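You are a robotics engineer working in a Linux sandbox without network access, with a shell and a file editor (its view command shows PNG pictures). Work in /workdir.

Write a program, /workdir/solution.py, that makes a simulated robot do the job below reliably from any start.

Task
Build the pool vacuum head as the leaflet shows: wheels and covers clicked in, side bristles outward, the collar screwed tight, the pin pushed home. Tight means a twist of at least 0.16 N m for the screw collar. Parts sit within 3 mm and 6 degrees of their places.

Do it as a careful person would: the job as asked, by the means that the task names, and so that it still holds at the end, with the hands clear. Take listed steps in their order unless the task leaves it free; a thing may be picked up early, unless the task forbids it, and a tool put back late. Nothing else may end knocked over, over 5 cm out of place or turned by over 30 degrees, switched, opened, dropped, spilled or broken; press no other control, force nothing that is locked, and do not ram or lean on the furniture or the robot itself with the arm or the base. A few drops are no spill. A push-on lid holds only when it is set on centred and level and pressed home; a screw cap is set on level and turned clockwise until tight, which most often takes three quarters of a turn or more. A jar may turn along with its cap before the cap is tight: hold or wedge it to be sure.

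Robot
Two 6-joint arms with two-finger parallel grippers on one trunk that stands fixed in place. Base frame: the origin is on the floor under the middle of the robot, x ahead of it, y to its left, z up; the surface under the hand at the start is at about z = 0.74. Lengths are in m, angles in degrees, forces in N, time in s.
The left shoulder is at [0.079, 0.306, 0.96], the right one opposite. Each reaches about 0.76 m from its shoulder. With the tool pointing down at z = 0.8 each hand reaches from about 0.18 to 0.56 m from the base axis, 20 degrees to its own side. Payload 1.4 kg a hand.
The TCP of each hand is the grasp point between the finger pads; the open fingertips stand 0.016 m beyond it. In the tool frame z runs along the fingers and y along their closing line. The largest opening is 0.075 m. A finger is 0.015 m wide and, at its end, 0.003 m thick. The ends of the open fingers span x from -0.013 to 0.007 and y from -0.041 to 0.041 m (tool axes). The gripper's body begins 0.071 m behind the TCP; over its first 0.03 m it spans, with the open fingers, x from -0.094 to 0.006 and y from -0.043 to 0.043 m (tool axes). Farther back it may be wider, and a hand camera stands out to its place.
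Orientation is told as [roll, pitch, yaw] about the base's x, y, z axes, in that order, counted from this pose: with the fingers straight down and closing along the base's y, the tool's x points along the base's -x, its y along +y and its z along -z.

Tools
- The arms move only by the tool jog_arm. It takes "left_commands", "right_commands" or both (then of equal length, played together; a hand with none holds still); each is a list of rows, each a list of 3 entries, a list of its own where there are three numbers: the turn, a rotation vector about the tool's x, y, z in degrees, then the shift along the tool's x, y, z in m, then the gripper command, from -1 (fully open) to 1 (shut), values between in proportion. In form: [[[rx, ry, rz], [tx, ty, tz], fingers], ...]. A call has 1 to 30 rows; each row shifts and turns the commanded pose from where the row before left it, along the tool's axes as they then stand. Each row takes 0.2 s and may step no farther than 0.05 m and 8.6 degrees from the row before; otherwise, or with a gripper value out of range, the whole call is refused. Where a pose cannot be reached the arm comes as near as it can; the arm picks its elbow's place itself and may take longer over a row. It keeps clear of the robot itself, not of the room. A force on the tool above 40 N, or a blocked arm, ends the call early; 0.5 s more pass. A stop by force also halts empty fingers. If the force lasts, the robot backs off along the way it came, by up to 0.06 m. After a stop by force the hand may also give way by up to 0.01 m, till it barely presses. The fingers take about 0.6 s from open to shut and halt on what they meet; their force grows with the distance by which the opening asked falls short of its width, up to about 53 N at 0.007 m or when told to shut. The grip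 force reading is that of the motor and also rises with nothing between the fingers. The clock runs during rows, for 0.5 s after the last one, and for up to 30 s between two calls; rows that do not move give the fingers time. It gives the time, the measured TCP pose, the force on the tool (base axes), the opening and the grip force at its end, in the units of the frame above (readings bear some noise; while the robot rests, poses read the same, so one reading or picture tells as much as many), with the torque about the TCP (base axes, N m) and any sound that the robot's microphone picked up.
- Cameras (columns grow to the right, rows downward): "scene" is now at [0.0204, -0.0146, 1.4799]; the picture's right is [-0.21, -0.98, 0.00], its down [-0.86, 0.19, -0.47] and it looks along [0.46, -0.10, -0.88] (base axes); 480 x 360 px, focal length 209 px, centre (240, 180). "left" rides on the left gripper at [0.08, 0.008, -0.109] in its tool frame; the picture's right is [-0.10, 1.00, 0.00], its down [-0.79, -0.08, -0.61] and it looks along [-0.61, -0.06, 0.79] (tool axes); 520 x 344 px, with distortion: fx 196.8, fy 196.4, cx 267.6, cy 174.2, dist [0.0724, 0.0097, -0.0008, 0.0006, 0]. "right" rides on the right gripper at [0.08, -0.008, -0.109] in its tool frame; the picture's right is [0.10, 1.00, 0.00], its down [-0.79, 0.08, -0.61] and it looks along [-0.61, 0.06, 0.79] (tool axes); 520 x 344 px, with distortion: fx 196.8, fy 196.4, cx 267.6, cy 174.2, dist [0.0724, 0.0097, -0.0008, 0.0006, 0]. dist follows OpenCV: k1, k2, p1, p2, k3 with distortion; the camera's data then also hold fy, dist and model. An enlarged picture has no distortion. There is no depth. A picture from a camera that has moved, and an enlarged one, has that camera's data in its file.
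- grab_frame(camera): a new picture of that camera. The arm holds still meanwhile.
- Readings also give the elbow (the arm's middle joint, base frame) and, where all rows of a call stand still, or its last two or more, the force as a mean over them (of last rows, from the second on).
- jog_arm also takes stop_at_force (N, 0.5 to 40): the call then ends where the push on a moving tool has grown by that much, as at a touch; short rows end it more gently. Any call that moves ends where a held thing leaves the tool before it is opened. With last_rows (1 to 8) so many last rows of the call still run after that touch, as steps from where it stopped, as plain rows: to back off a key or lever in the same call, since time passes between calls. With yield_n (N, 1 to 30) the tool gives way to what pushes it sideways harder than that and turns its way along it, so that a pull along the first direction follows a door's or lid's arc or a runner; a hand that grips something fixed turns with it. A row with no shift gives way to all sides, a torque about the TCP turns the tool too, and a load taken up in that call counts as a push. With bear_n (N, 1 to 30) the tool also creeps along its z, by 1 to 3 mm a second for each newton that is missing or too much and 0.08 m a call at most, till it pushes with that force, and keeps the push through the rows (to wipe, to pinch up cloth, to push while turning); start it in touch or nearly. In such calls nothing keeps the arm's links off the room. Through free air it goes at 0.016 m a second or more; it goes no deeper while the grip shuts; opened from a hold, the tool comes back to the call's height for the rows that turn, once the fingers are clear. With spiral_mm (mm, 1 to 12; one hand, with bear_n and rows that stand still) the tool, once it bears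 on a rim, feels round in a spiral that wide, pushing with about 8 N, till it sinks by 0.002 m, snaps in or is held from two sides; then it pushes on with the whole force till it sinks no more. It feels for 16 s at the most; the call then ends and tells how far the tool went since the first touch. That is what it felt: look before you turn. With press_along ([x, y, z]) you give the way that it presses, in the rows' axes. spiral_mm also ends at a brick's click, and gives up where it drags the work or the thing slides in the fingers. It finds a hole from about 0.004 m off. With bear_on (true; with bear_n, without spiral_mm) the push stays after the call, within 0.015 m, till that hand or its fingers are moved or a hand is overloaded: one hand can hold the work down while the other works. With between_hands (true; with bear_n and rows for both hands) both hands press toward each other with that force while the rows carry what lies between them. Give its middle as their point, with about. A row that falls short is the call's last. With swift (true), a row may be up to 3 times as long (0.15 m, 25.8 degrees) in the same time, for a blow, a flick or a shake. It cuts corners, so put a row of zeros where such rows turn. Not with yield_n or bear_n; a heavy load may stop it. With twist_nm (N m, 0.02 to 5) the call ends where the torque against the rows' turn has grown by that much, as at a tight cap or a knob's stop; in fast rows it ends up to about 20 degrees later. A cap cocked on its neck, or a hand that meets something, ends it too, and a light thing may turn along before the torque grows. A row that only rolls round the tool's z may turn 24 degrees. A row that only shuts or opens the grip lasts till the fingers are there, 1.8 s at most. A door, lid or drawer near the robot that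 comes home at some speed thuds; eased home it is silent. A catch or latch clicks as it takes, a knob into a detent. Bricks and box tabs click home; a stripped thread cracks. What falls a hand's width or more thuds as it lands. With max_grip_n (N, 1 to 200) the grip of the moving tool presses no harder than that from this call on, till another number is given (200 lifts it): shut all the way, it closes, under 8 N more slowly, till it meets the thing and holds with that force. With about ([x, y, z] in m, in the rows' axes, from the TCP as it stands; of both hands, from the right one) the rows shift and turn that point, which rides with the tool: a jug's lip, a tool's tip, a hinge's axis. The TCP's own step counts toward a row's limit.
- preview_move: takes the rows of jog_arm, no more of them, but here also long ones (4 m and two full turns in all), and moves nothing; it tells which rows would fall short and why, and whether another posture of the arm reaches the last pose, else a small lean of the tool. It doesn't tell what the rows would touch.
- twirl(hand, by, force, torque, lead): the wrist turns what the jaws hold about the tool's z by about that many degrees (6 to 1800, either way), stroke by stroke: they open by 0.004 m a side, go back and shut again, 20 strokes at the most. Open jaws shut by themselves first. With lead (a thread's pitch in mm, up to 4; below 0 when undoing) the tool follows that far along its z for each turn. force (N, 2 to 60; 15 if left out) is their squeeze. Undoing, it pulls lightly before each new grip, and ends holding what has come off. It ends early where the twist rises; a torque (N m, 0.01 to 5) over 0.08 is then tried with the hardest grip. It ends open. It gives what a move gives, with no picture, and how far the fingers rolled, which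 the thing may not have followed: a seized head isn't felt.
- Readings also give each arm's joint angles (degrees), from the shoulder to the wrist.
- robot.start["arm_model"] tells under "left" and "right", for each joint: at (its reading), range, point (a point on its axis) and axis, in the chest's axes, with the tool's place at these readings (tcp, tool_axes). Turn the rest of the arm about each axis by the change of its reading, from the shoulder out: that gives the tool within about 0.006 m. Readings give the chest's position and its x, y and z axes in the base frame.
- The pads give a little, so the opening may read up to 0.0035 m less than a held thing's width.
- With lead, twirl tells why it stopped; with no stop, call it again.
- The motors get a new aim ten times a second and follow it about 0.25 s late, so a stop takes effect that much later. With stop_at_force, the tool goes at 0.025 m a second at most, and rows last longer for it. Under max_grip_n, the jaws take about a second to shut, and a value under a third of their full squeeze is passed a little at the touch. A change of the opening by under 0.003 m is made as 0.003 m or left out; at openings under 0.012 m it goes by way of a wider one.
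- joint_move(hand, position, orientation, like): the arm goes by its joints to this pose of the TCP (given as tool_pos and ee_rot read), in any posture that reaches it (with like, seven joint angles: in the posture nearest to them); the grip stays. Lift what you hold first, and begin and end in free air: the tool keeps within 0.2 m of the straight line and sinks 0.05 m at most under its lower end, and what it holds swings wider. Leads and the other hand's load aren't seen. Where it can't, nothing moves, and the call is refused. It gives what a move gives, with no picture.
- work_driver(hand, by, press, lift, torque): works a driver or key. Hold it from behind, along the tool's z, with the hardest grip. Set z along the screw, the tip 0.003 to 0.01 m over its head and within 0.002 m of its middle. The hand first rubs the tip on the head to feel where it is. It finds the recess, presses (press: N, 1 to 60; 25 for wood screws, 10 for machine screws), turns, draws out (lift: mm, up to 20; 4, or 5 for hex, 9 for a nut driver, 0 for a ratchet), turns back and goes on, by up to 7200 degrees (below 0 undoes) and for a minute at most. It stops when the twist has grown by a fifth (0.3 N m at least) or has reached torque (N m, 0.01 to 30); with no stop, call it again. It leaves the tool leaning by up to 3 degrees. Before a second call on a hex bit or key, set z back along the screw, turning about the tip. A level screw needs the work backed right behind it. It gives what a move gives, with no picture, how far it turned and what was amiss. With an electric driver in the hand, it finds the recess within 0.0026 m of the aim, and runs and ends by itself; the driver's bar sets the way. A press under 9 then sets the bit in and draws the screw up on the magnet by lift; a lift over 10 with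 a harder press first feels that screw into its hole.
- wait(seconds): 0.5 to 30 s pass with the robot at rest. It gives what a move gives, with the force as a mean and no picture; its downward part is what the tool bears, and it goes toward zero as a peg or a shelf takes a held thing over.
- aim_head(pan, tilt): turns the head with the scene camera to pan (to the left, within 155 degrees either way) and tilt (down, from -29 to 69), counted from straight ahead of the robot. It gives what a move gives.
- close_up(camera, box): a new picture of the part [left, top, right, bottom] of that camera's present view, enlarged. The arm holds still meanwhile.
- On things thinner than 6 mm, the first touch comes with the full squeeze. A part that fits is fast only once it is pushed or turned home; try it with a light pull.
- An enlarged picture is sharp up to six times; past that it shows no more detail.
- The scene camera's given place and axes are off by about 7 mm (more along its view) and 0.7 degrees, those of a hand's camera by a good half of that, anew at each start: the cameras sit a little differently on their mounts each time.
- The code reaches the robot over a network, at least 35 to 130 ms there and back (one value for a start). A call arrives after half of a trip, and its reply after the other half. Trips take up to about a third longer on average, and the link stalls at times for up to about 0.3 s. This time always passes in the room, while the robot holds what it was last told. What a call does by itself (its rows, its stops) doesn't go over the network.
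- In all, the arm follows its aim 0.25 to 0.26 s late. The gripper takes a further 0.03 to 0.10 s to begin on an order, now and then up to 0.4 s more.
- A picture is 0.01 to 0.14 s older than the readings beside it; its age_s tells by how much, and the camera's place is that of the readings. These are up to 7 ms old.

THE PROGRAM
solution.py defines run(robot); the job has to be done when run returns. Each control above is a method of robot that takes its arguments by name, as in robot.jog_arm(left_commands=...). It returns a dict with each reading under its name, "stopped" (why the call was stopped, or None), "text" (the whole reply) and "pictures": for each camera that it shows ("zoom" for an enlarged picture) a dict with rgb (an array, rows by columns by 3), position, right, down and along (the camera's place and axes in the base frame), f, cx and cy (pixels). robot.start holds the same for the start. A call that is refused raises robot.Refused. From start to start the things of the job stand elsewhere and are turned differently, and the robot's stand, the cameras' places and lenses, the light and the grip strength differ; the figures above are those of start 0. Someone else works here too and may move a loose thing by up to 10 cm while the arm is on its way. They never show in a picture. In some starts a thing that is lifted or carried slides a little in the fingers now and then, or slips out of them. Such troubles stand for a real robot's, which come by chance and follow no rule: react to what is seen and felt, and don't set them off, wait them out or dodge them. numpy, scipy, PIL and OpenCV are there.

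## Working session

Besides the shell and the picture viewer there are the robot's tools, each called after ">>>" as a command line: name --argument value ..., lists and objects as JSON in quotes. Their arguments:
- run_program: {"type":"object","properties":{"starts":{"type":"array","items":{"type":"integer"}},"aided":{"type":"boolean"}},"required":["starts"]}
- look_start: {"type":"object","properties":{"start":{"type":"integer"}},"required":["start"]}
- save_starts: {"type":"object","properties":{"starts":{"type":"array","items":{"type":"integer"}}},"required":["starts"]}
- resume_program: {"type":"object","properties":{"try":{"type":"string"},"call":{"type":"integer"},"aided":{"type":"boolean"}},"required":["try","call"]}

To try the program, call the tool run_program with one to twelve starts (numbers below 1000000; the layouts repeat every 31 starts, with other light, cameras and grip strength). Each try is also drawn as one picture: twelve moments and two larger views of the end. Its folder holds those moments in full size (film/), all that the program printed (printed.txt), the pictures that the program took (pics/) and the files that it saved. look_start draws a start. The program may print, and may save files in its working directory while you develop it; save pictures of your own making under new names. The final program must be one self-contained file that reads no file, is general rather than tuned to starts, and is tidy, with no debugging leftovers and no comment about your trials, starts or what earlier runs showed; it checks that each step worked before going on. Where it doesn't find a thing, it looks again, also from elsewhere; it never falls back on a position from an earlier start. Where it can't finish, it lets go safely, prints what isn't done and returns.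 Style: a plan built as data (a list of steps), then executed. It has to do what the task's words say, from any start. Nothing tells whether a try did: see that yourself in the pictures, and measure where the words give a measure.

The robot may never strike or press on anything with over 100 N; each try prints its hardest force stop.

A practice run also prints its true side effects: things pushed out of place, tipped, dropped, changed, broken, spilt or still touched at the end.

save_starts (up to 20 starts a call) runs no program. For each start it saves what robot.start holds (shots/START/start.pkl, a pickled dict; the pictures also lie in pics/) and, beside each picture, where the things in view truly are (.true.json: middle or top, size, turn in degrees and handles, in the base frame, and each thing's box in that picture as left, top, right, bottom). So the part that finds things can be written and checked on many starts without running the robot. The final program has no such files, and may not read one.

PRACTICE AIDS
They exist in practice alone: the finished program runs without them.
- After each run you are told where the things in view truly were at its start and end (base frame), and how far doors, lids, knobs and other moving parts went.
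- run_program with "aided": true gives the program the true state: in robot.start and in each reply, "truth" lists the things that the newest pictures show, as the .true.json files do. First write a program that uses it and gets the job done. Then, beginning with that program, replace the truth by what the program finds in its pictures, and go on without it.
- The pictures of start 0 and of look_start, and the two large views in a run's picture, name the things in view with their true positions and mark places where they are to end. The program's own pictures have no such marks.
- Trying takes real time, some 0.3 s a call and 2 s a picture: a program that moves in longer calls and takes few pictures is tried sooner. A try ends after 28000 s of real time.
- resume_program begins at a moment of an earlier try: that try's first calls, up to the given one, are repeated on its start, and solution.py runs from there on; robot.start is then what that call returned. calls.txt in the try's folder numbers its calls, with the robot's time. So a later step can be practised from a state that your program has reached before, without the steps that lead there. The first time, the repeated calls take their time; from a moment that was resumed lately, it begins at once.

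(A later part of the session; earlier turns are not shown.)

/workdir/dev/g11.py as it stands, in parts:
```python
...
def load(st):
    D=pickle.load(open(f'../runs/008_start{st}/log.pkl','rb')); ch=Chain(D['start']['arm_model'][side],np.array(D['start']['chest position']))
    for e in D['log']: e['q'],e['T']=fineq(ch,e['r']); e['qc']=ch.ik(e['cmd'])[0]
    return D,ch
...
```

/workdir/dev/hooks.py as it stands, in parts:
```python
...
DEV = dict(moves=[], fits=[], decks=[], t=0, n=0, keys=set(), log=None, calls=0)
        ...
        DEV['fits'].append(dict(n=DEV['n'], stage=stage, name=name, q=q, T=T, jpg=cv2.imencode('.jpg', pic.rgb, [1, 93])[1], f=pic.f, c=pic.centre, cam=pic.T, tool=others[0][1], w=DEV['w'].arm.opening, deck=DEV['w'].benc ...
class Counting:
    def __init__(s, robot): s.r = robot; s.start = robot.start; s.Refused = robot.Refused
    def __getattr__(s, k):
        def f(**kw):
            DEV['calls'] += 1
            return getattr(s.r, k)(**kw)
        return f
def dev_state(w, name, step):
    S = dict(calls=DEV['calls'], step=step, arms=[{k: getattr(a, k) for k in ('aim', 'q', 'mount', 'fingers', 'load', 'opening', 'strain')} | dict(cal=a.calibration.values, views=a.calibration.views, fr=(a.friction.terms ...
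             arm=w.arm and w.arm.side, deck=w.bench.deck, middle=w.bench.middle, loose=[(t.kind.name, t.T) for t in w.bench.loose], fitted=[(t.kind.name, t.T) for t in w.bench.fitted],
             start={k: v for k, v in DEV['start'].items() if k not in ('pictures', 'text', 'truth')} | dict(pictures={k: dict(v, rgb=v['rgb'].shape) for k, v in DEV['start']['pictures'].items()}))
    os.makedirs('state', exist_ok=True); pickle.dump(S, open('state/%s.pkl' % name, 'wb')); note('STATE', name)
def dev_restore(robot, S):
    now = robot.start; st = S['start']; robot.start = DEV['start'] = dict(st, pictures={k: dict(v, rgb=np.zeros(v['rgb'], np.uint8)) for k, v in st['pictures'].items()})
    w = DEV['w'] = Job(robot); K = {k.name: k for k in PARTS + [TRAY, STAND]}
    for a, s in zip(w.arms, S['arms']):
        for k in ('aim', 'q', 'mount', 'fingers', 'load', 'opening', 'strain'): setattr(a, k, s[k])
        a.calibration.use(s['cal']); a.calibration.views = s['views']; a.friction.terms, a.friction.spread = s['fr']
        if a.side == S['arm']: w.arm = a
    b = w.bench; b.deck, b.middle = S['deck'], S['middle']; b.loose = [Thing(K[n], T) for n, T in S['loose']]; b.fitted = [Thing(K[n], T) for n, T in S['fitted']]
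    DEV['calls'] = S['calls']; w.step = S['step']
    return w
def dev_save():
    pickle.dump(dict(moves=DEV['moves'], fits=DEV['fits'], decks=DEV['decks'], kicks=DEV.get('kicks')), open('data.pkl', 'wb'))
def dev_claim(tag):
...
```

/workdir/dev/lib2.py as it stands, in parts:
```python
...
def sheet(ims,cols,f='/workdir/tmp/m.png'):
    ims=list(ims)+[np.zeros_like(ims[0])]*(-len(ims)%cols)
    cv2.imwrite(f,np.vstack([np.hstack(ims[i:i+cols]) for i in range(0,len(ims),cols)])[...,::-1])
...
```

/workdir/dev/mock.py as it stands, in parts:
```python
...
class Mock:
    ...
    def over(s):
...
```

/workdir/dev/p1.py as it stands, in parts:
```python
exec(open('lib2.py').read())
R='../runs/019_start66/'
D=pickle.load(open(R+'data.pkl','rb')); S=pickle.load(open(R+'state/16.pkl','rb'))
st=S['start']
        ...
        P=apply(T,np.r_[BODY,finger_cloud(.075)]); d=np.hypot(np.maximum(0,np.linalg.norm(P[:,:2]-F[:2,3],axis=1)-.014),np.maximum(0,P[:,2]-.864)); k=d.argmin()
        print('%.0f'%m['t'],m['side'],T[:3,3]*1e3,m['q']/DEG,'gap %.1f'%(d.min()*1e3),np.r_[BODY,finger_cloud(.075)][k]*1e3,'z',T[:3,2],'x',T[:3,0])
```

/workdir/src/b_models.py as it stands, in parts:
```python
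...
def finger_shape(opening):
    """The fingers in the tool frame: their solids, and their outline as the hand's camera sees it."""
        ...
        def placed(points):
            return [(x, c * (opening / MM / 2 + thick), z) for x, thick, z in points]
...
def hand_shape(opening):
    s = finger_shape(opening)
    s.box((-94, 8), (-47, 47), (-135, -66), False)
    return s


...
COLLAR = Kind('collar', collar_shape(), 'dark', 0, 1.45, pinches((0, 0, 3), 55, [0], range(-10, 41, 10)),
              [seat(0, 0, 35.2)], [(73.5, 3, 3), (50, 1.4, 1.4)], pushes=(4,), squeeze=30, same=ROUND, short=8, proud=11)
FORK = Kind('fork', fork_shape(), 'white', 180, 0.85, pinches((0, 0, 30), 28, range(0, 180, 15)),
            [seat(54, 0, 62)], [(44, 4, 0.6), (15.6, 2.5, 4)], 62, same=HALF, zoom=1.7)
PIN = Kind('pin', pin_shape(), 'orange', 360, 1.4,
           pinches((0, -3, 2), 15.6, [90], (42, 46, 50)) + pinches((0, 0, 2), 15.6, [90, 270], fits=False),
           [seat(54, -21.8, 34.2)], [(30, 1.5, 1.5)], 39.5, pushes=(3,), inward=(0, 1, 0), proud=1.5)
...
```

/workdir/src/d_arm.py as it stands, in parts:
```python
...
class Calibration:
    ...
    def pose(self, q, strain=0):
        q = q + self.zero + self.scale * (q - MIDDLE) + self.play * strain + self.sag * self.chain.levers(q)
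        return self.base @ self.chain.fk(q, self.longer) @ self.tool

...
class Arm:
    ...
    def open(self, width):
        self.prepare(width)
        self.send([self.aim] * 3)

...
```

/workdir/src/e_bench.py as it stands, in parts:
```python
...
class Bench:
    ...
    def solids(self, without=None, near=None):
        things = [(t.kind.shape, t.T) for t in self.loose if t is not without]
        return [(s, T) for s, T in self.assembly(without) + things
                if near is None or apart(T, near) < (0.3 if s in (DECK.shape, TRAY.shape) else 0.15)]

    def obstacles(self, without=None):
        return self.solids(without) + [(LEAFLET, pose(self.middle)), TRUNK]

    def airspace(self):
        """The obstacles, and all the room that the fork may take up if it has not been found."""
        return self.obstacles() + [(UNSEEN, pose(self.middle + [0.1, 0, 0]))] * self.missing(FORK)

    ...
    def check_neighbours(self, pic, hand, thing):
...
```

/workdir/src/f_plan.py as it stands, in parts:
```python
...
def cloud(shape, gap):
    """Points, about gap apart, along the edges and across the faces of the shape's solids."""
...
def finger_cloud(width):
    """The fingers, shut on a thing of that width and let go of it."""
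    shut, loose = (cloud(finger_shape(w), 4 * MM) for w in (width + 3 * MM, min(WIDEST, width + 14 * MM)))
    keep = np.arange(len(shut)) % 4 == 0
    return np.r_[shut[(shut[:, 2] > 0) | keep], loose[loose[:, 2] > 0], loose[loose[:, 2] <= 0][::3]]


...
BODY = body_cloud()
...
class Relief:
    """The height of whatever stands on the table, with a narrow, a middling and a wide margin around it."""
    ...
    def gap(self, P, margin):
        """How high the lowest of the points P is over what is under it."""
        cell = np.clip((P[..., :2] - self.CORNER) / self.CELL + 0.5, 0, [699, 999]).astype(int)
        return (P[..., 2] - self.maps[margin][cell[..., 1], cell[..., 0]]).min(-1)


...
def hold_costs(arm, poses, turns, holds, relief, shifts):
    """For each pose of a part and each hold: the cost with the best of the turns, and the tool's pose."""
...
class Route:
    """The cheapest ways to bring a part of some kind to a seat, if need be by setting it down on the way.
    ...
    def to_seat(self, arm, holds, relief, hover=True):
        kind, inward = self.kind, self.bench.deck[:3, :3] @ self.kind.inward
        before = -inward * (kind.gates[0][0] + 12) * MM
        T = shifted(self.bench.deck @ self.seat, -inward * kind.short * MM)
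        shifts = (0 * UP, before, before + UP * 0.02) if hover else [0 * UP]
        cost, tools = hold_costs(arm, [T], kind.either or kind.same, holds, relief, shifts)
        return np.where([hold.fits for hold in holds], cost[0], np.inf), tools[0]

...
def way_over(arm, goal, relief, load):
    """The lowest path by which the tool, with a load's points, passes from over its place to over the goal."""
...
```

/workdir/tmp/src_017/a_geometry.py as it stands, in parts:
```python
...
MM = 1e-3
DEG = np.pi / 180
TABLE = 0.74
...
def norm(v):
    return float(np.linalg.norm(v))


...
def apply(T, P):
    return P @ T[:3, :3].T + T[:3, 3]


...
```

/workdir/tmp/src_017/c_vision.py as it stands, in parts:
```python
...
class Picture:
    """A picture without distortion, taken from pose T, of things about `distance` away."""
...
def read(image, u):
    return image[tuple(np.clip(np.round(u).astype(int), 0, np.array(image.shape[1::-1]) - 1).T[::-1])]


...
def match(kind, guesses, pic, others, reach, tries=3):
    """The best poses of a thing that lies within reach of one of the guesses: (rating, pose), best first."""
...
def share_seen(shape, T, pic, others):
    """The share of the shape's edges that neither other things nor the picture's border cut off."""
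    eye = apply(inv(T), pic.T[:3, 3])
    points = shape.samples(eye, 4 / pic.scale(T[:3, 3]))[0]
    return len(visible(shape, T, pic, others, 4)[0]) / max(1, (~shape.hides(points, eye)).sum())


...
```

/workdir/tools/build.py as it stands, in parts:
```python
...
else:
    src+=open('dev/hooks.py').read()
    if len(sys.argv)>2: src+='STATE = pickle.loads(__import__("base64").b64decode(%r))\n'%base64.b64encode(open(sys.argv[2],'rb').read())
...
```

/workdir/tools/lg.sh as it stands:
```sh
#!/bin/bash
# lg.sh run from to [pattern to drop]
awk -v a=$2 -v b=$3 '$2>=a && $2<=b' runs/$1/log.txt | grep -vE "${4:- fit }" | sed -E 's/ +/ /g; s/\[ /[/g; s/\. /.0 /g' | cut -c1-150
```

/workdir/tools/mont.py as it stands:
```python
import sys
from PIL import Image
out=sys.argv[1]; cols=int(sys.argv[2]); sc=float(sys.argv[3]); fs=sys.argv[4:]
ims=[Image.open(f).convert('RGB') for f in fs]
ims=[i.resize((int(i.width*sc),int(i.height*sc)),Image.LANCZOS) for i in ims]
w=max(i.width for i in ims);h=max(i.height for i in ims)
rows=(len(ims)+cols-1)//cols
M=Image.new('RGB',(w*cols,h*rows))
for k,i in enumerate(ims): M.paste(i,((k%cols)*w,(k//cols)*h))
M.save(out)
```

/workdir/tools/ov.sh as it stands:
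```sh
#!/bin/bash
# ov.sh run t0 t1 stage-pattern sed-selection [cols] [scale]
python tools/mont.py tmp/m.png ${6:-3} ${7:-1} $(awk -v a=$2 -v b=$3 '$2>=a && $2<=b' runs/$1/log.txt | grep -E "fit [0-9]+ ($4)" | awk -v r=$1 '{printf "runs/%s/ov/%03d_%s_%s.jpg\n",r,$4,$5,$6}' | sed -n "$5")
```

View /workdir/tmp/m.png

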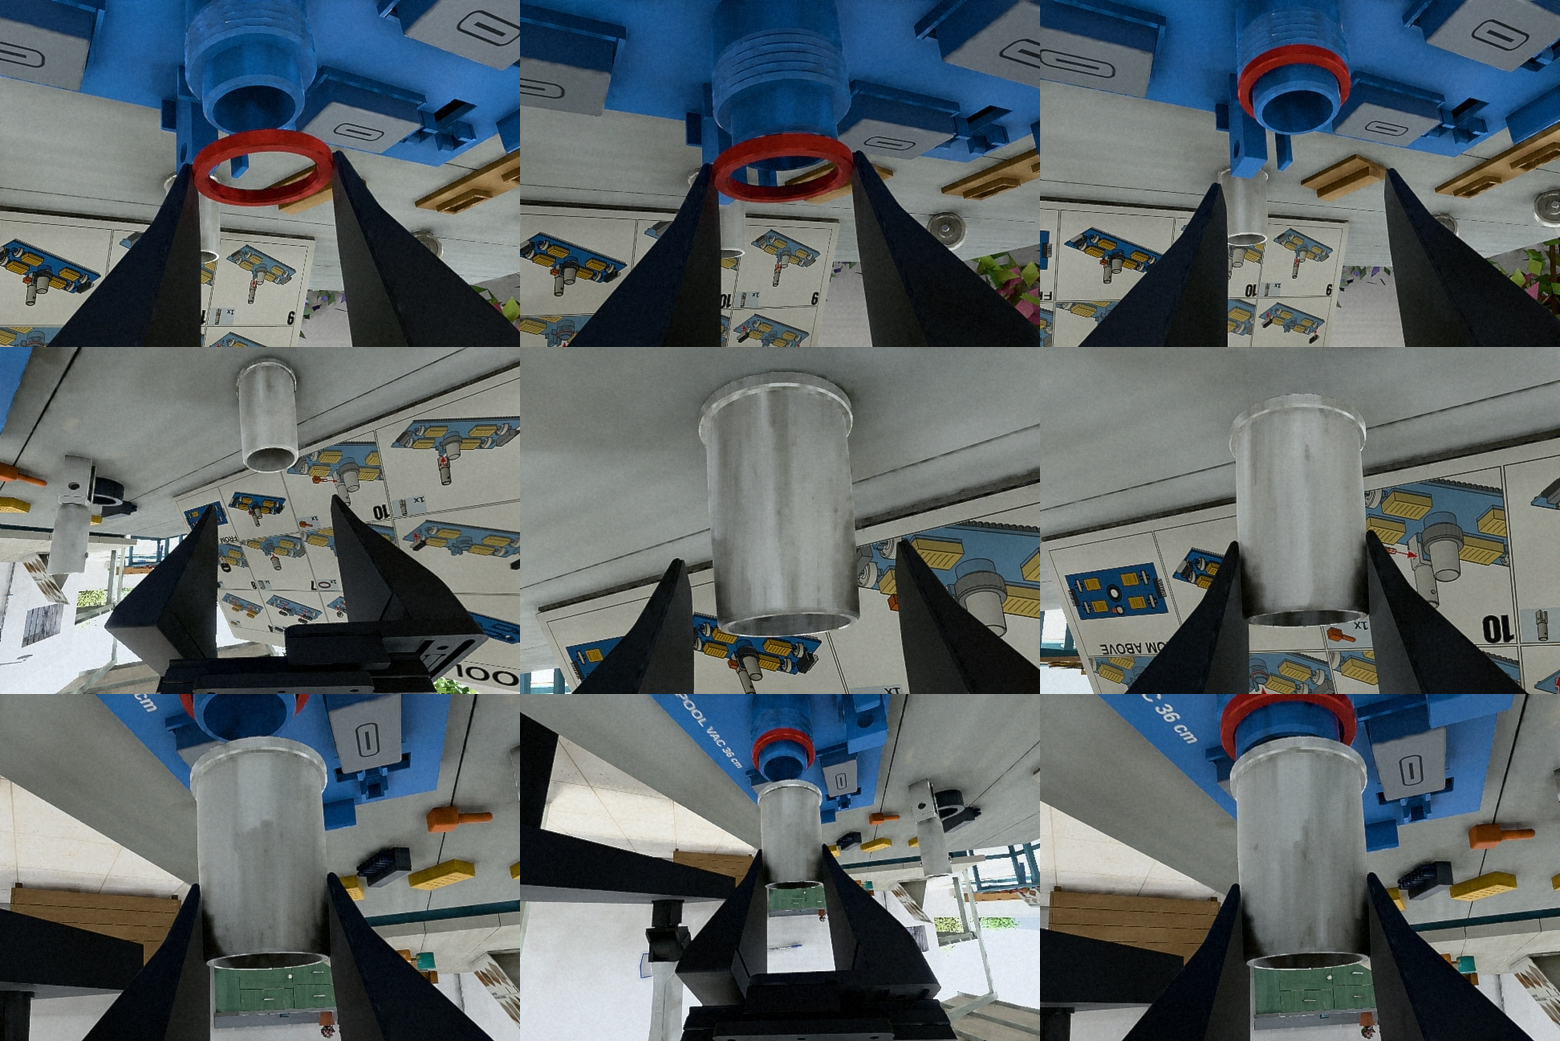

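```bash
cd /workdir && cat > dev/p2.py <<'E'
exec(open('lib2.py').read()); exec(open('hooks.py').read().split('class Counting')[1].split('def dev_state')[0].join(['class Counting','']))
src=open('hooks.py').read(); DEV={}; exec(src[src.index('def dev_restore'):src.index('def dev_save')])
R='../runs/019_start66/'
D=pickle.load(open(R+'data.pkl','rb')); S=pickle.load(open(R+'state/16.pkl','rb'))
class Rb: start=None; Refused=KeyError
w=dev_restore(Rb(),S); arm=w.arms[1]; print(arm.opening, arm.q/DEG)
m=[m for m in D['moves'] if 625<m['t']<635][0]
goal=arm.calibration.pose(m['goal']); a,via,b=way_over(arm,goal,Relief(w.bench.airspace()),np.zeros((0,3)))
print(a/DEG,via/DEG,b/DEG,m['goal']/DEG, m['q']/DEG)
F=[t.T for t in w.bench.loose if t.kind is FORK][0]
C=np.r_[BODY,cloud(finger_shape(.075),2*MM)]
for q in np.linspace(via,b,16):
    T=arm.calibration.pose(q); P=apply(T,C); d=np.hypot(np.maximum(0,np.linalg.norm(P[:,:2]-F[:2,3],axis=1)-.014),np.maximum(0,P[:,2]-.864)); k=d.argmin()
    print(T[:3,3]*1e3,'gap %.1f'%(d.min()*1e3),C[k]*1e3,P[k]*1e3)
E
cd dev && OMP_NUM_THREADS=1 python p2.py; cd ..;  P=runs/019_start66/pics; python tools/mont.py tmp/m.png 2 1.5 $P/415_zoom.png $P/421_zoom.png
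```

```text
0.0437 [-104.78   -0.23  104.69   70.03   90.09   -0.08]
[-104.65   -0.23  104.69   70.03   90.09   -0.08] [-55.04  28.79  82.68  54.23  71.12 -30.12] [ -5.43  57.81  60.66  38.42  52.15 -60.16] [ -5.43  57.81  60.66  38.42  52.15 -60.16] [ -5.33  57.29  61.4   38.41  52.2  -60.21]
[ 331.33 -626.54  911.03] gap 415.2 [-3.5 40.1 15.7] [ 355.26 -591.2   904.33]
[ 357.56 -618.22  905.29] gap 393.8 [-3.5 40.1 15.7] [ 378.22 -580.82  898.83]
[ 383.58 -607.76  899.37] gap 371.5 [-3.5 40.1 15.7] [ 400.77 -568.63  893.09]
[ 409.2  -595.18  893.27] gap 348.3 [-3.5 40.1 15.7] [ 422.79 -554.63  887.1 ]
[ 434.25 -580.47  887.  ] gap 324.4 [-3.5 40.1 15.7] [ 444.12 -538.86  880.89]
[ 458.54 -563.68  880.57] gap 299.7 [-4.77 40.17 14.3 ] [ 465.2  -521.51  876.24]
[ 481.91 -544.82  873.98] gap 274.1 [-9.88 40.45  8.7 ] [ 486.82 -502.67  876.86]
[ 504.18 -523.97  867.25] gap 247.7 [-15.58  40.76   2.44] [ 507.22 -481.78  878.24]
[ 525.18 -501.19  860.37] gap 220.6 [-19.61  40.98  -1.98] [ 525.32 -458.91  877.11]
[ 544.73 -476.57  853.36] gap 192.6 [-23.63  41.21  -6.41] [ 541.64 -434.35  875.84]
[ 562.68 -450.2   846.22] gap 164.1 [-27.66  41.43 -10.83] [ 556.03 -408.27  874.43]
[ 578.88 -422.21  838.96] gap 135.1 [-29.   41.5 -12.3] [ 567.78 -381.05  868.92]
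[ 593.18 -392.72  831.6 ] gap 105.9 [-29.   41.5 -12.3] [ 577.41 -352.89  861.25]
[ 605.44 -361.87  824.13] gap 76.3 [-36.75  41.   -20.97] [ 586.54 -323.8   864.94]
[ 615.54 -329.82  816.58] gap 46.4 [-40.62  40.75 -25.31] [ 592.48 -293.89  862.72]
[ 623.37 -296.73  808.93] gap 16.5 [-29.   41.5 -12.3] [ 594.7  -263.56  837.08]
```

View /workdir/tmp/m.png

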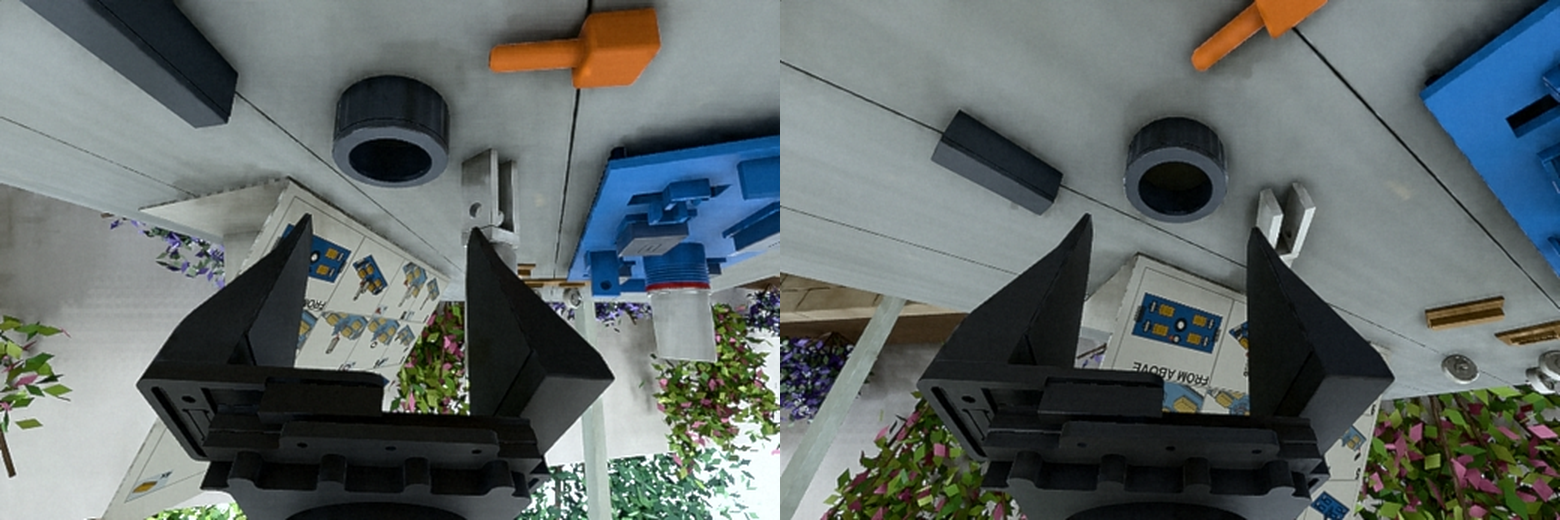

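```bash
cd /workdir && cat >> dev/p2.py <<'E'
import json
print('----')
def load(n,arm):
    j=json.load(open(R+'pics/%03d_zoom.json'%n)); rgb=cv2.imread(R+'pics/%03d_zoom.png'%n)[...,::-1].copy()
    cam=arm.T@arm.mount
    return Picture(dict(rgb=rgb,f=j['f'],cx=j['cx'],cy=j['cy']),cam,(cam[2,3]-TABLE)/max(.6,-cam[2,2]))
arm.q=m['q']; arm.opening=.075; arm.strain=1
pic=load(415,arm); hand=[(hand_shape(.075),arm.T)]
fork=[t for t in w.bench.loose if t.kind is FORK][0]; col=[t for t in w.bench.loose if t.kind is COLLAR][0]
print(share_seen(FORK.shape,fork.T,pic,hand+w.bench.solids(fork,fork.T)), [(s,T[:3,3]) for s,T in match(FORK,[fork.T],pic,hand,.025)], fork.T[:3,3])
w.bench.check_neighbours(pic,hand,col); print(fork.T[:3,3])
sheet([cv2.resize(over(pic,FORK.shape,fork.T,hand),None,fx=2,fy=2)],1)
E
cd dev && OMP_NUM_THREADS=1 python p2.py | sed -n '/----/,$p'
```

```text
----
0.656084656084656 [(1.098791241645813, array([ 0.59, -0.24,  0.8 ]))] [ 0.59 -0.23  0.8 ]
[ 0.59 -0.23  0.8 ]
```

```bash
cd /workdir && cat >> dev/p2.py <<'E'
print('====')
ms=[m for m in D['moves'] if 635<m['t']<647]
for k in ms: print(k['t'],k['q0']/DEG,k['goal']/DEG,k['q']/DEG,arm.calibration.pose(k['goal'])[:3,3]*1e3)
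rel=Relief(w.bench.airspace()); pts=np.r_[BODY, finger_cloud(.075)[::3]].astype(np.float32)
for q in (ms[0]['goal'],ms[1]['goal'],ms[2]['goal']): print([rel.gap(placed(arm.calibration.pose(q)[None],pts),i) for i in range(3)])
goal=arm.calibration.pose(ms[2]['goal'])
print([q/DEG for q in way_over(arm,goal,rel,np.zeros((0,3)))])
E
cd dev && OMP_NUM_THREADS=1 python p2.py | sed -n '/====/,$p'
```

```text
====
637.6 [ -5.36  57.26  61.48  38.38  52.19 -60.26] [ -5.36  56.06  36.2   65.08  52.19 -60.26] [ -5.35  57.4   35.28  66.43  52.18 -60.19] [ 620.9  -296.15  929.57]
641.7 [ -5.35  57.4   35.28  66.43  52.18 -60.19] [  0.8   67.97  28.77  80.15  78.71 -27.99] [  0.72  68.35  28.76  75.39  78.53 -28.12] [ 552.05 -297.88  845.78]
645.3 [  0.72  68.35  28.76  75.39  78.53 -28.12] [  0.72  63.84  45.02  49.3   78.53 -28.12] [  0.68  63.56  45.65  49.5   78.42 -28.15] [ 623.26 -297.24  809.59]
[array([0.17], dtype=float32), array([0.15], dtype=float32), array([0.06], dtype=float32)]
[array([0.04], dtype=float32), array([0.02], dtype=float32), array([0.01], dtype=float32)]
[array([-0.01], dtype=float32), array([-0.02], dtype=float32), array([-0.07], dtype=float32)]
[array([ -5.44,  58.08,  29.51,  69.76,  52.21, -60.19]), array([ -2.36,  66.52,  28.77,  86.  ,  65.37, -44.16]), array([  0.72,  66.81,  28.77,  81.33,  78.53, -28.12])]
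```

```bash
cd /workdir && for s in 63 70 78 81; do echo == $s; grep -E "STEP 19|STEP 20|RESULT fork|take fork|place|SEATED fork" runs/019_start$s/log.txt | awk '/STEP 19/{f=1} /STEP 20/{f=0} f' | cut -c1-150 | sed -E 's/ +/ /g'; done; t=$(grep "STEP 19" runs/019_start63/log.txt | awk '{print $2}'); tools/lg.sh 019_start63 $t $((t+190)) | tail -n +6
```

```text
== 63
 585 1113 STEP 19 fit the fork real 2287 cpu 78
 590 1124 take fork right 0.9 at [ 562.1 -288.2 800.5] w 0.028 q [ 1.5 51.3 62.5 50.3 97.3 18.3]
 597 1134 place True [ 428.8 -102.9 858. ] q [ 28.5 31.9 91.8 42.5 101.8 30.4]
 647 1196 RESULT fork 0 3 14.2
 689 1246 RESULT fork 1 3 -0.0
 725 1290 RESULT fork 2 2 1.3
 782 1356 SEATED fork 0.46 0.46 [-0.1 -0. -0.8 -0.9 0.8 2.4] [-1.9 -0.1 -0.1] 
== 70
 579 1060 STEP 19 fit the fork real 2215 cpu 87
 588 1074 take fork right 1.0 at [ 553.1 -189.5 802.7] w 0.028 q [ 11.3 53. 59.2 51.3 82.2 -24.8]
 599 1090 place True [455.9 -7.6 858. ] q [36. 49.3 61.8 52.8 97.3 18.8]
 647 1153 RESULT fork 0 2 -0.5
 701 1219 RESULT fork 1 3 -0.9
 760 1284 RESULT fork 2 5 -0.3
 809 1344 SEATED fork 0.43 0.45 [-0.4 0.1 -0.6 -0.7 0.8 0.1] [-0.6 -0.1 -0.3] 
== 78
 489 926 STEP 19 fit the fork real 2025 cpu 73
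 497 944 take fork right 2.1 at [ 557.7 -101.6 801.3] w 0.028 q [22.3 49.3 68.8 34. 86.3 -9.4]
 506 957 place True [435.3 99.5 858.6] q [48.1 52.5 58.6 40.2 93. 2.6]
 605 1072 RESULT fork 0 7 13.8
 695 1171 RESULT fork 1 7 13.8
 775 1255 RESULT fork 2 7 13.6
 887 1377 place False [265.2 -4.1 843. ] q [ 49.5 18.5 118.1 24.6 64.1 -51.7]
 903 1416 take fork left 0.2 at [266. 0.2 801.8] w 0.028 q [ 53. 23.3 106.9 47.3 97.9 84. ]
 910 1426 place True [433.1 101.7 858.7] q [26.7 34.1 86.9 47.3 87.4 -2.6]
1022 1557 RESULT fork 0 7 6.1
1178 1746 RESULT fork 1 7 43.7
1320 1916 RESULT fork 2 7 44.0
1445 2069 SEATED fork 0.48 0.48 [ 0. 0.2 -1.3 0.5 0.8 0.2] [-0. 0.2 -1.2] 
== 81
 574 1058 STEP 19 fit the fork real 2313 cpu 76
 579 1069 take fork right 1.0 at [ 559.9 -347.4 801.8] w 0.028 q [ -1.8 45.6 72.3 45.4 102. 33.2]
 586 1079 place True [ 504.4 -131.3 859.1] q [ 24.9 41.9 74.5 49.9 105. 47.2]
 654 1162 RESULT fork 0 5 0.9
 687 1204 RESULT fork 1 2 -0.6
 729 1258 RESULT fork 2 2 -0.2
 834 1379 place False [ 563. -144.2 843.3] q [19.9 54.9 55.1 52. 92.7 8.2]
 847 1403 take fork right 0.9 at [ 564.9 -144.8 801.9] w 0.028 q [19.2 52.5 60. 47.9 87.2 -7.9]
 855 1414 place True [ 505.5 -131.6 857.8] q [ 24.3 41.5 75.5 46.9 100.5 31.9]
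 930 1506 RESULT fork 0 5 -2.1
1000 1594 RESULT fork 1 4 -2.1
1029 1630 RESULT fork 2 2 -1.5
1147 1779 SEATED fork 0.44 0.46 [-0.1 0.1 -0.9 0. 0.5 -1.1] [-0.3 0.1 -0.9] 
 597 1134 place True [428.8 -102.9 858.0 ] q [28.5 31.9 91.8 42.5 101.8 30.4]
 597 1134 TRIAL fork 0
 601 1138 held 0.33 [0.2 0.0 -0.6 -0.3 -0.2 -0.7] w 27.0
 601 1138 standing 110.5 [-1.2 0.3] [-0.3 -0.5 0.5]
 604 1143 standing 49.4 [2.3 -0.4] [-0.0 -0.6 0.1]
 615 1159 trim 11 [0.0 -0.6 0.0 0.0 0.2 -0.2]
 616 1159 standing 49.6 [2.3 2.0 ] [0.3 -0.5 0.3]
 622 1168 trim 6 [0.0 -0.6 0.0 0.1 0.1 0.0 ]
 624 1170 standing 35.2 [-2.6 0.8] [-0.0 1.4 -0.2]
 624 1170 GATE 44 aim [0.0 0.] passed
 626 1173 standing 19.7 [-1.1 0.8] [0.4 0.6 -0.2]
 628 1175 standing 15.4 [-1.3 0.8] [0.5 0.4 -0.2]
 630 1177 held 0.36 [1.0 -0.1 -0.1 0.2 2.2 -0.1] w 27.0
 630 1177 standing 14.8 [-4.5 0.6] [0.5 1.4 -0.2]
 633 1180 held 0.39 [0.7 -0.1 1.2 0.4 0.0 -0.1] w 27.0
 633 1180 standing 13.4 [-4.8 0.1] [0.1 1.4 -0.2]
 633 1180 GATE 15.6 aim 0 BLOCKED
 635 1182 held 0.44 [-1.2 0.4 1.0 -0.3 -0.6 0.1] w 27.0
 635 1182 standing 18.7 [3.2 0.4] [0.3 -0.6 0.5]
 637 1184 standing 13.1 [2.2 0.1] [0.0 0.2 0.1]
 639 1186 standing 11.7 [-4.2 -0.4] [-0.2 0.0 0.2]
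 642 1189 standing 11.6 [-4.5 -0.6] [-0.2 -0.0 0.3]
 642 1189 GATE 15.6 aim 0 passed
 644 1192 held 0.45 [-1.5 0.6 0.2 -0.4 -1.4 0.3] w 27.0
 644 1192 standing 14.1 [5.5 1.1] [0.6 -2.4 0.6]
 645 1194 press 6 [2.4 1.7 17.9]
 647 1196 standing 14.2 [5.5 1.4] [0.6 -2.6 0.6]
 647 1196 RESULT fork 0 3 14.2
 648 1198 TRIAL fork 1
 653 1204 held 0.30 [-1.0 0.1 1.0 0.3 -0.1 0.2] w 27.0
 653 1204 standing 110.2 [3.4 -0.3] [0.3 0.3 -0.3]
 656 1208 standing 54.8 [2.5 0.8] [0.0 -1.5 0.6]
 661 1215 trim 5 [0.0 -0.6 0.0 0.1 -0.1 -0.1]
 662 1215 standing 49.9 [1.0 1.5] [-0.1 -1.0 0.3]
 663 1217 trim 1 [0.0 -0.6 0.0 0.1 0.0 -0.0 ]
 665 1219 standing 42.6 [1.1 -0.3] [-0.7 -0.6 0.0 ]
 665 1219 INSIST
 668 1222 standing 42.7 [1.0 -0.2] [-0.8 -0.4 0.0 ]
 668 1222 GATE 44 aim [0.0 0.] BLOCKED farther 0.9
 670 1225 trim 2 [0.0 2.4 0.0 -0.2 -0.1 0.2]
 671 1225 standing 52.9 [2.2 2.6] [0.4 -1.3 -0.0 ]
 673 1228 trim 2 [0.0 -0.2 0.0 0.0 0.2 -0.1]
 675 1230 standing 35.8 [-2.1 0.2] [-1.0 0.9 0.3]
 675 1230 GATE 44 aim [0.0 0.6] passed
 677 1233 standing 19.2 [-1.1 1.0 ] [0.8 0.1 -0.0 ]
 679 1235 held 0.42 [-1.1 -0.8 1.0 0.7 -0.2 -0.3] w 27.0
 679 1235 standing 12.2 [1.2 -0.7] [-0.5 -0.5 0.0 ]
 681 1237 standing 11.3 [-1.3 -1.0 ] [-0.3 -0.8 0.1]
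 684 1240 standing 10.2 [-1.0 -1.1] [-0.4 -0.9 0.4]
 684 1240 GATE 15.6 aim 0 passed
 686 1243 standing 1.8 [3.3 -0.7] [0.2 -0.9 0.4]
 687 1245 press 6 [-0.5 -1.7 7.8]
 689 1246 held 0.39 [-0.4 0.1 -1.8 -0.5 -1.8 0.1] w 27.0
 689 1246 standing -0.0 [5.2 -0.1] [0.5 -2.6 0.4]
 689 1246 RESULT fork 1 3 -0.0
 690 1248 TRIAL fork 2
 695 1254 held 0.36 [2.3 0.8 0.4 0.1 2.6 0.1] w 27.0
 695 1254 standing 110.8 [-4.5 1.5] [0.1 2.7 -0.1]
 698 1257 standing 50.4 [2.2 0.9] [0.8 -1.3 -0.4]
 705 1267 trim 7 [0.0 0.4 0.0 0.1 0.1 0.0 ]
 706 1267 standing 51.0 [1.7 2.8] [1.1 -1.2 0.1]
 709 1272 trim 3 [0.0 0.9 0.0 0.0 0.0 -0.0 ]
 711 1274 standing 37.4 [-1.4 0.3] [-0.1 0.7 0.1]
 711 1274 GATE 44 aim [0.0 0.6] passed
 713 1277 standing 19.2 [0.2 0.7] [0.7 -0.2 -0.0 ]
 715 1279 standing 13.8 [3.2 0.3] [0.1 -0.5 -0.1]
 717 1281 standing 11.6 [-5.0 -0.2] [-0.2 0.0 0.1]
 720 1284 standing 9.7 [-5.3 -0.7] [-0.3 -0.1 0.7]
 720 1284 GATE 15.6 aim 0 passed
 722 1287 held 0.43 [-1.2 0.0 -1.2 -0.4 -2.2 0.2] w 27.0
 722 1287 standing 1.5 [1.6 -0.2] [0.5 -1.9 0.5]
 723 1289 press 6 [-1.7 -0.6 7.2]
 725 1290 standing 1.3 [1.5 -0.3] [0.4 -2.3 0.6]
 725 1290 RESULT fork 2 2 1.3
 731 1298 standing 111.4 [-0.0 1.7] [0.3 0.6 0.2]
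 734 1301 standing 53.1 [3.8 0.2] [0.5 -1.0 -0.0 ]
```

```bash
cd /workdir && tools/ov.sh 019_start63 1134 1197 "held" '1,12p' 4 0.9
```

```text
(no output)
```

View /workdir/tmp/m.png

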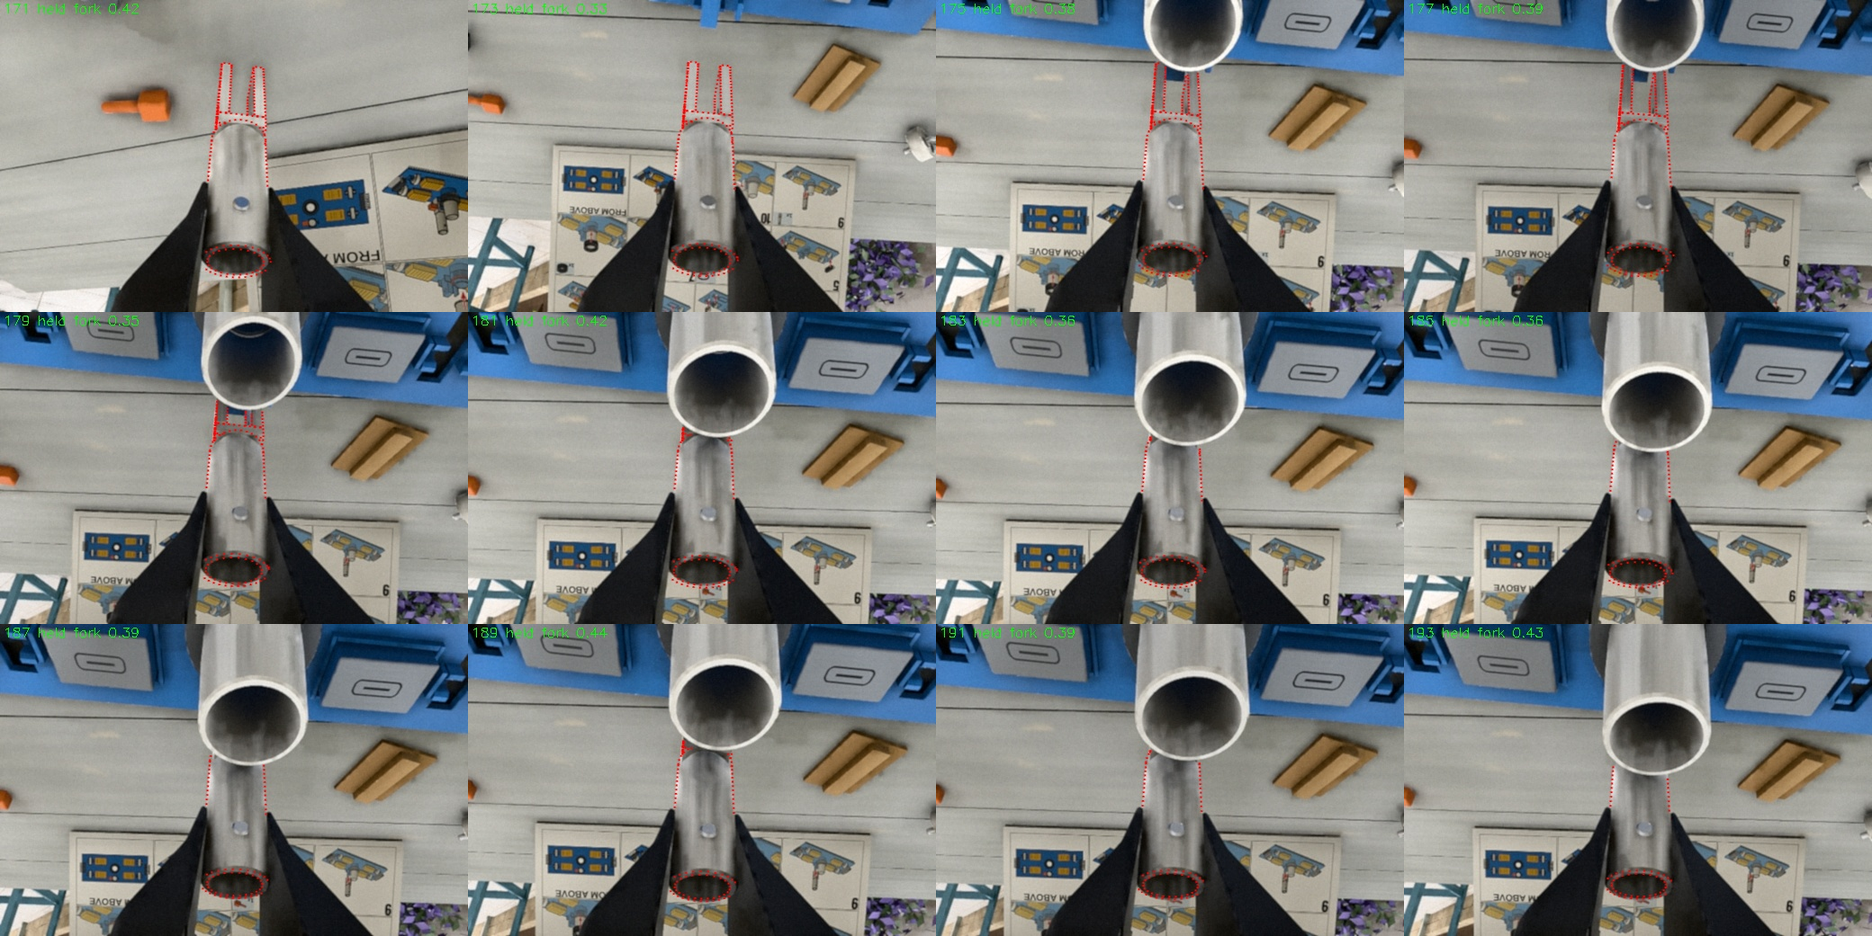

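```bash
cd /workdir && grep -hE "squeeze|SEATED pin" runs/019_start*/log.txt runs/018*/log.txt runs/017*/log.txt | sed -E 's/ +/ /g' | cut -c1-170 | head -30; cat > dev/p3.py <<'E'
exec(open('lib2.py').read())
src=open('hooks.py').read(); DEV={}; exec(src[src.index('def dev_restore'):src.index('def dev_save')])
class Rb: start=None; Refused=KeyError
S=pickle.load(open('../runs/019_start81/state/20.pkl','rb')); w=dev_restore(Rb(),S)
for t in w.bench.loose: print(t.kind.name,t.T[:3,3]*1e3,np.degrees(np.arctan2(t.T[1,0],t.T[0,0])))
pin=[t for t in w.bench.loose if t.kind is PIN][0]; r=Route(w.bench,w.arms,PIN,PIN.seats[0]); rel=Relief(w.bench.obstacles(pin))
for arm in w.arms: print(arm.side,'seat',r.to_seat(arm,PIN.pinches,rel)[0][:3],'pick',hold_costs(arm,[pin.T],PIN.same,PIN.pinches,rel,r.LIFTS)[0])
print(w.bench.deck)
E
cd dev; OMP_NUM_THREADS=1 python p3.py
```

```text
1143 1773 SEATED pin 0.29 0.31 [-0.2 1.8 0. -0.6 1.5 -1.9] [-0.3 3.6 -0.6] 
1674 2564 SEATED pin 0.57 0.59 [ 0.5 -6.2 -0.2 -1. -1.5 0.9] [ 0.6 -5.7 -0.5] 
1676 2564 SEATED pin 0.56 0.61 [ 0.5 -6. -0.3 -1.2 -0.7 1.8] [ 0.5 -5.4 -0.7] 
1698 2606 squeeze at [ 5.2 2.1 9.2 -0.4 -1.2 0.1] [-4.9 -2.8 6.4]
1699 2613 squeeze 6 w 54.0 6.9
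1700 2614 squeeze 12 w 54.0 10.3
1701 2616 squeeze 20 w 53.8 20.1
1702 2618 squeeze 30 w 53.6 30.9
1703 2619 squeeze 50 w 53.2 51.9
1707 2623 SEATED pin 0.43 0.51 [-0.1 -0.9 -0.1 0.6 -0.4 0.5] [-1.5 -0.4 0.6] 
 776 1164 SEATED pin 0.59 0.63 [-0. -9.6 0. -0.3 0.7 -0.1] [-0.1 -9.2 3.9] 
 778 1164 SEATED pin 0.61 0.63 [-0. -9.6 0. -0.2 0.6 0.1] [-0.1 -9.5 3.2] 
 800 1203 squeeze at [ 3.5 1.6 8.3 -1.4 -0.9 1.2] [-3.2 -2.5 5.8]
 801 1209 squeeze 6 w 54.2 8.4
 802 1211 squeeze 12 w 54.2 8.1
 803 1212 squeeze 20 w 54.0 16.4
 804 1214 squeeze 30 w 53.6 28.9
 805 1215 squeeze 50 w 53.3 46.5
 809 1219 SEATED pin 0.33 0.55 [ 0.2 -0.4 -2. 2.1 1.9 1.6] [ 0.2 -0.4 -2. ] 
1754 2664 SEATED pin 0.10 0.13 [ 0.1 -10.6 -0. 0.1 0.2 -0.4] [ 0.7 -10.7 -0.7] 
1319 2172 SEATED pin 0.63 0.63 [ 0.3 -11.8 -0.3 -1.5 -0.8 -0.4] [ 0.2 -10.3 -1.3] 
1321 2172 SEATED pin 0.56 0.62 [ 0.4 -12.2 -0.3 -2. 0.7 -0.4] [ 0.3 -9.7 -1.9] 
1344 2212 squeeze at [ 3.2 2.9 8.7 -1.1 -0.9 0.5] [0.4 0.4 0.9]
1345 2219 squeeze 6 w 54.0 6.3
1346 2220 squeeze 12 w 54.0 10.2
1347 2222 squeeze 20 w 53.6 19.9
1348 2224 squeeze 30 w 53.6 31.1
1349 2225 squeeze 50 w 53.2 52.0
1353 2229 SEATED pin 0.34 0.66 [ 0.6 -0.5 -1.7 1.9 7.8 2.3] [ 0.6 -0.5 -1.7] 
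tray [473.41 143.79 739.25] -0.23393284420785213
cover [ 347.59 -538.37  746.64] 33.46878016635483
cover [ 390.64 -398.26  746.59] -45.52095483191337
pin [ 589.77 -434.64  750.12] 168.22847895889996
stand [599.58  10.85 740.01] -3.3409445738624353
wheel [330.96 198.52 759.48] 3.3863473188702065
wheel [544.29 344.61 759.46] -55.044392802026564
wheel [603.83 249.21 759.77] -15.353201336795545
wheel [701.47 192.54 756.24] -32.840584946845084
cover [ 540.29 -418.62  745.96] 40.664764465519006
brush [ 641.13 -378.82  753.57] 66.16596518703619
cover [ 570.32 -546.21  746.85] 12.240988680411395
brush [ 440.66 -506.41  751.3 ] 178.13394987736316
left seat [inf inf inf] pick [[inf inf inf inf inf inf inf inf inf inf inf inf inf inf inf inf inf inf inf inf inf]]
right seat [3.76 3.16 4.73] pick [[inf inf inf inf inf inf inf inf inf inf inf inf inf inf inf inf inf inf inf inf inf]]
[[ 0.99  0.13  0.    0.45]
 [-0.13  0.99 -0.   -0.12]
 [-0.    0.    1.    0.76]
 [ 0.    0.    0.    1.  ]]
```

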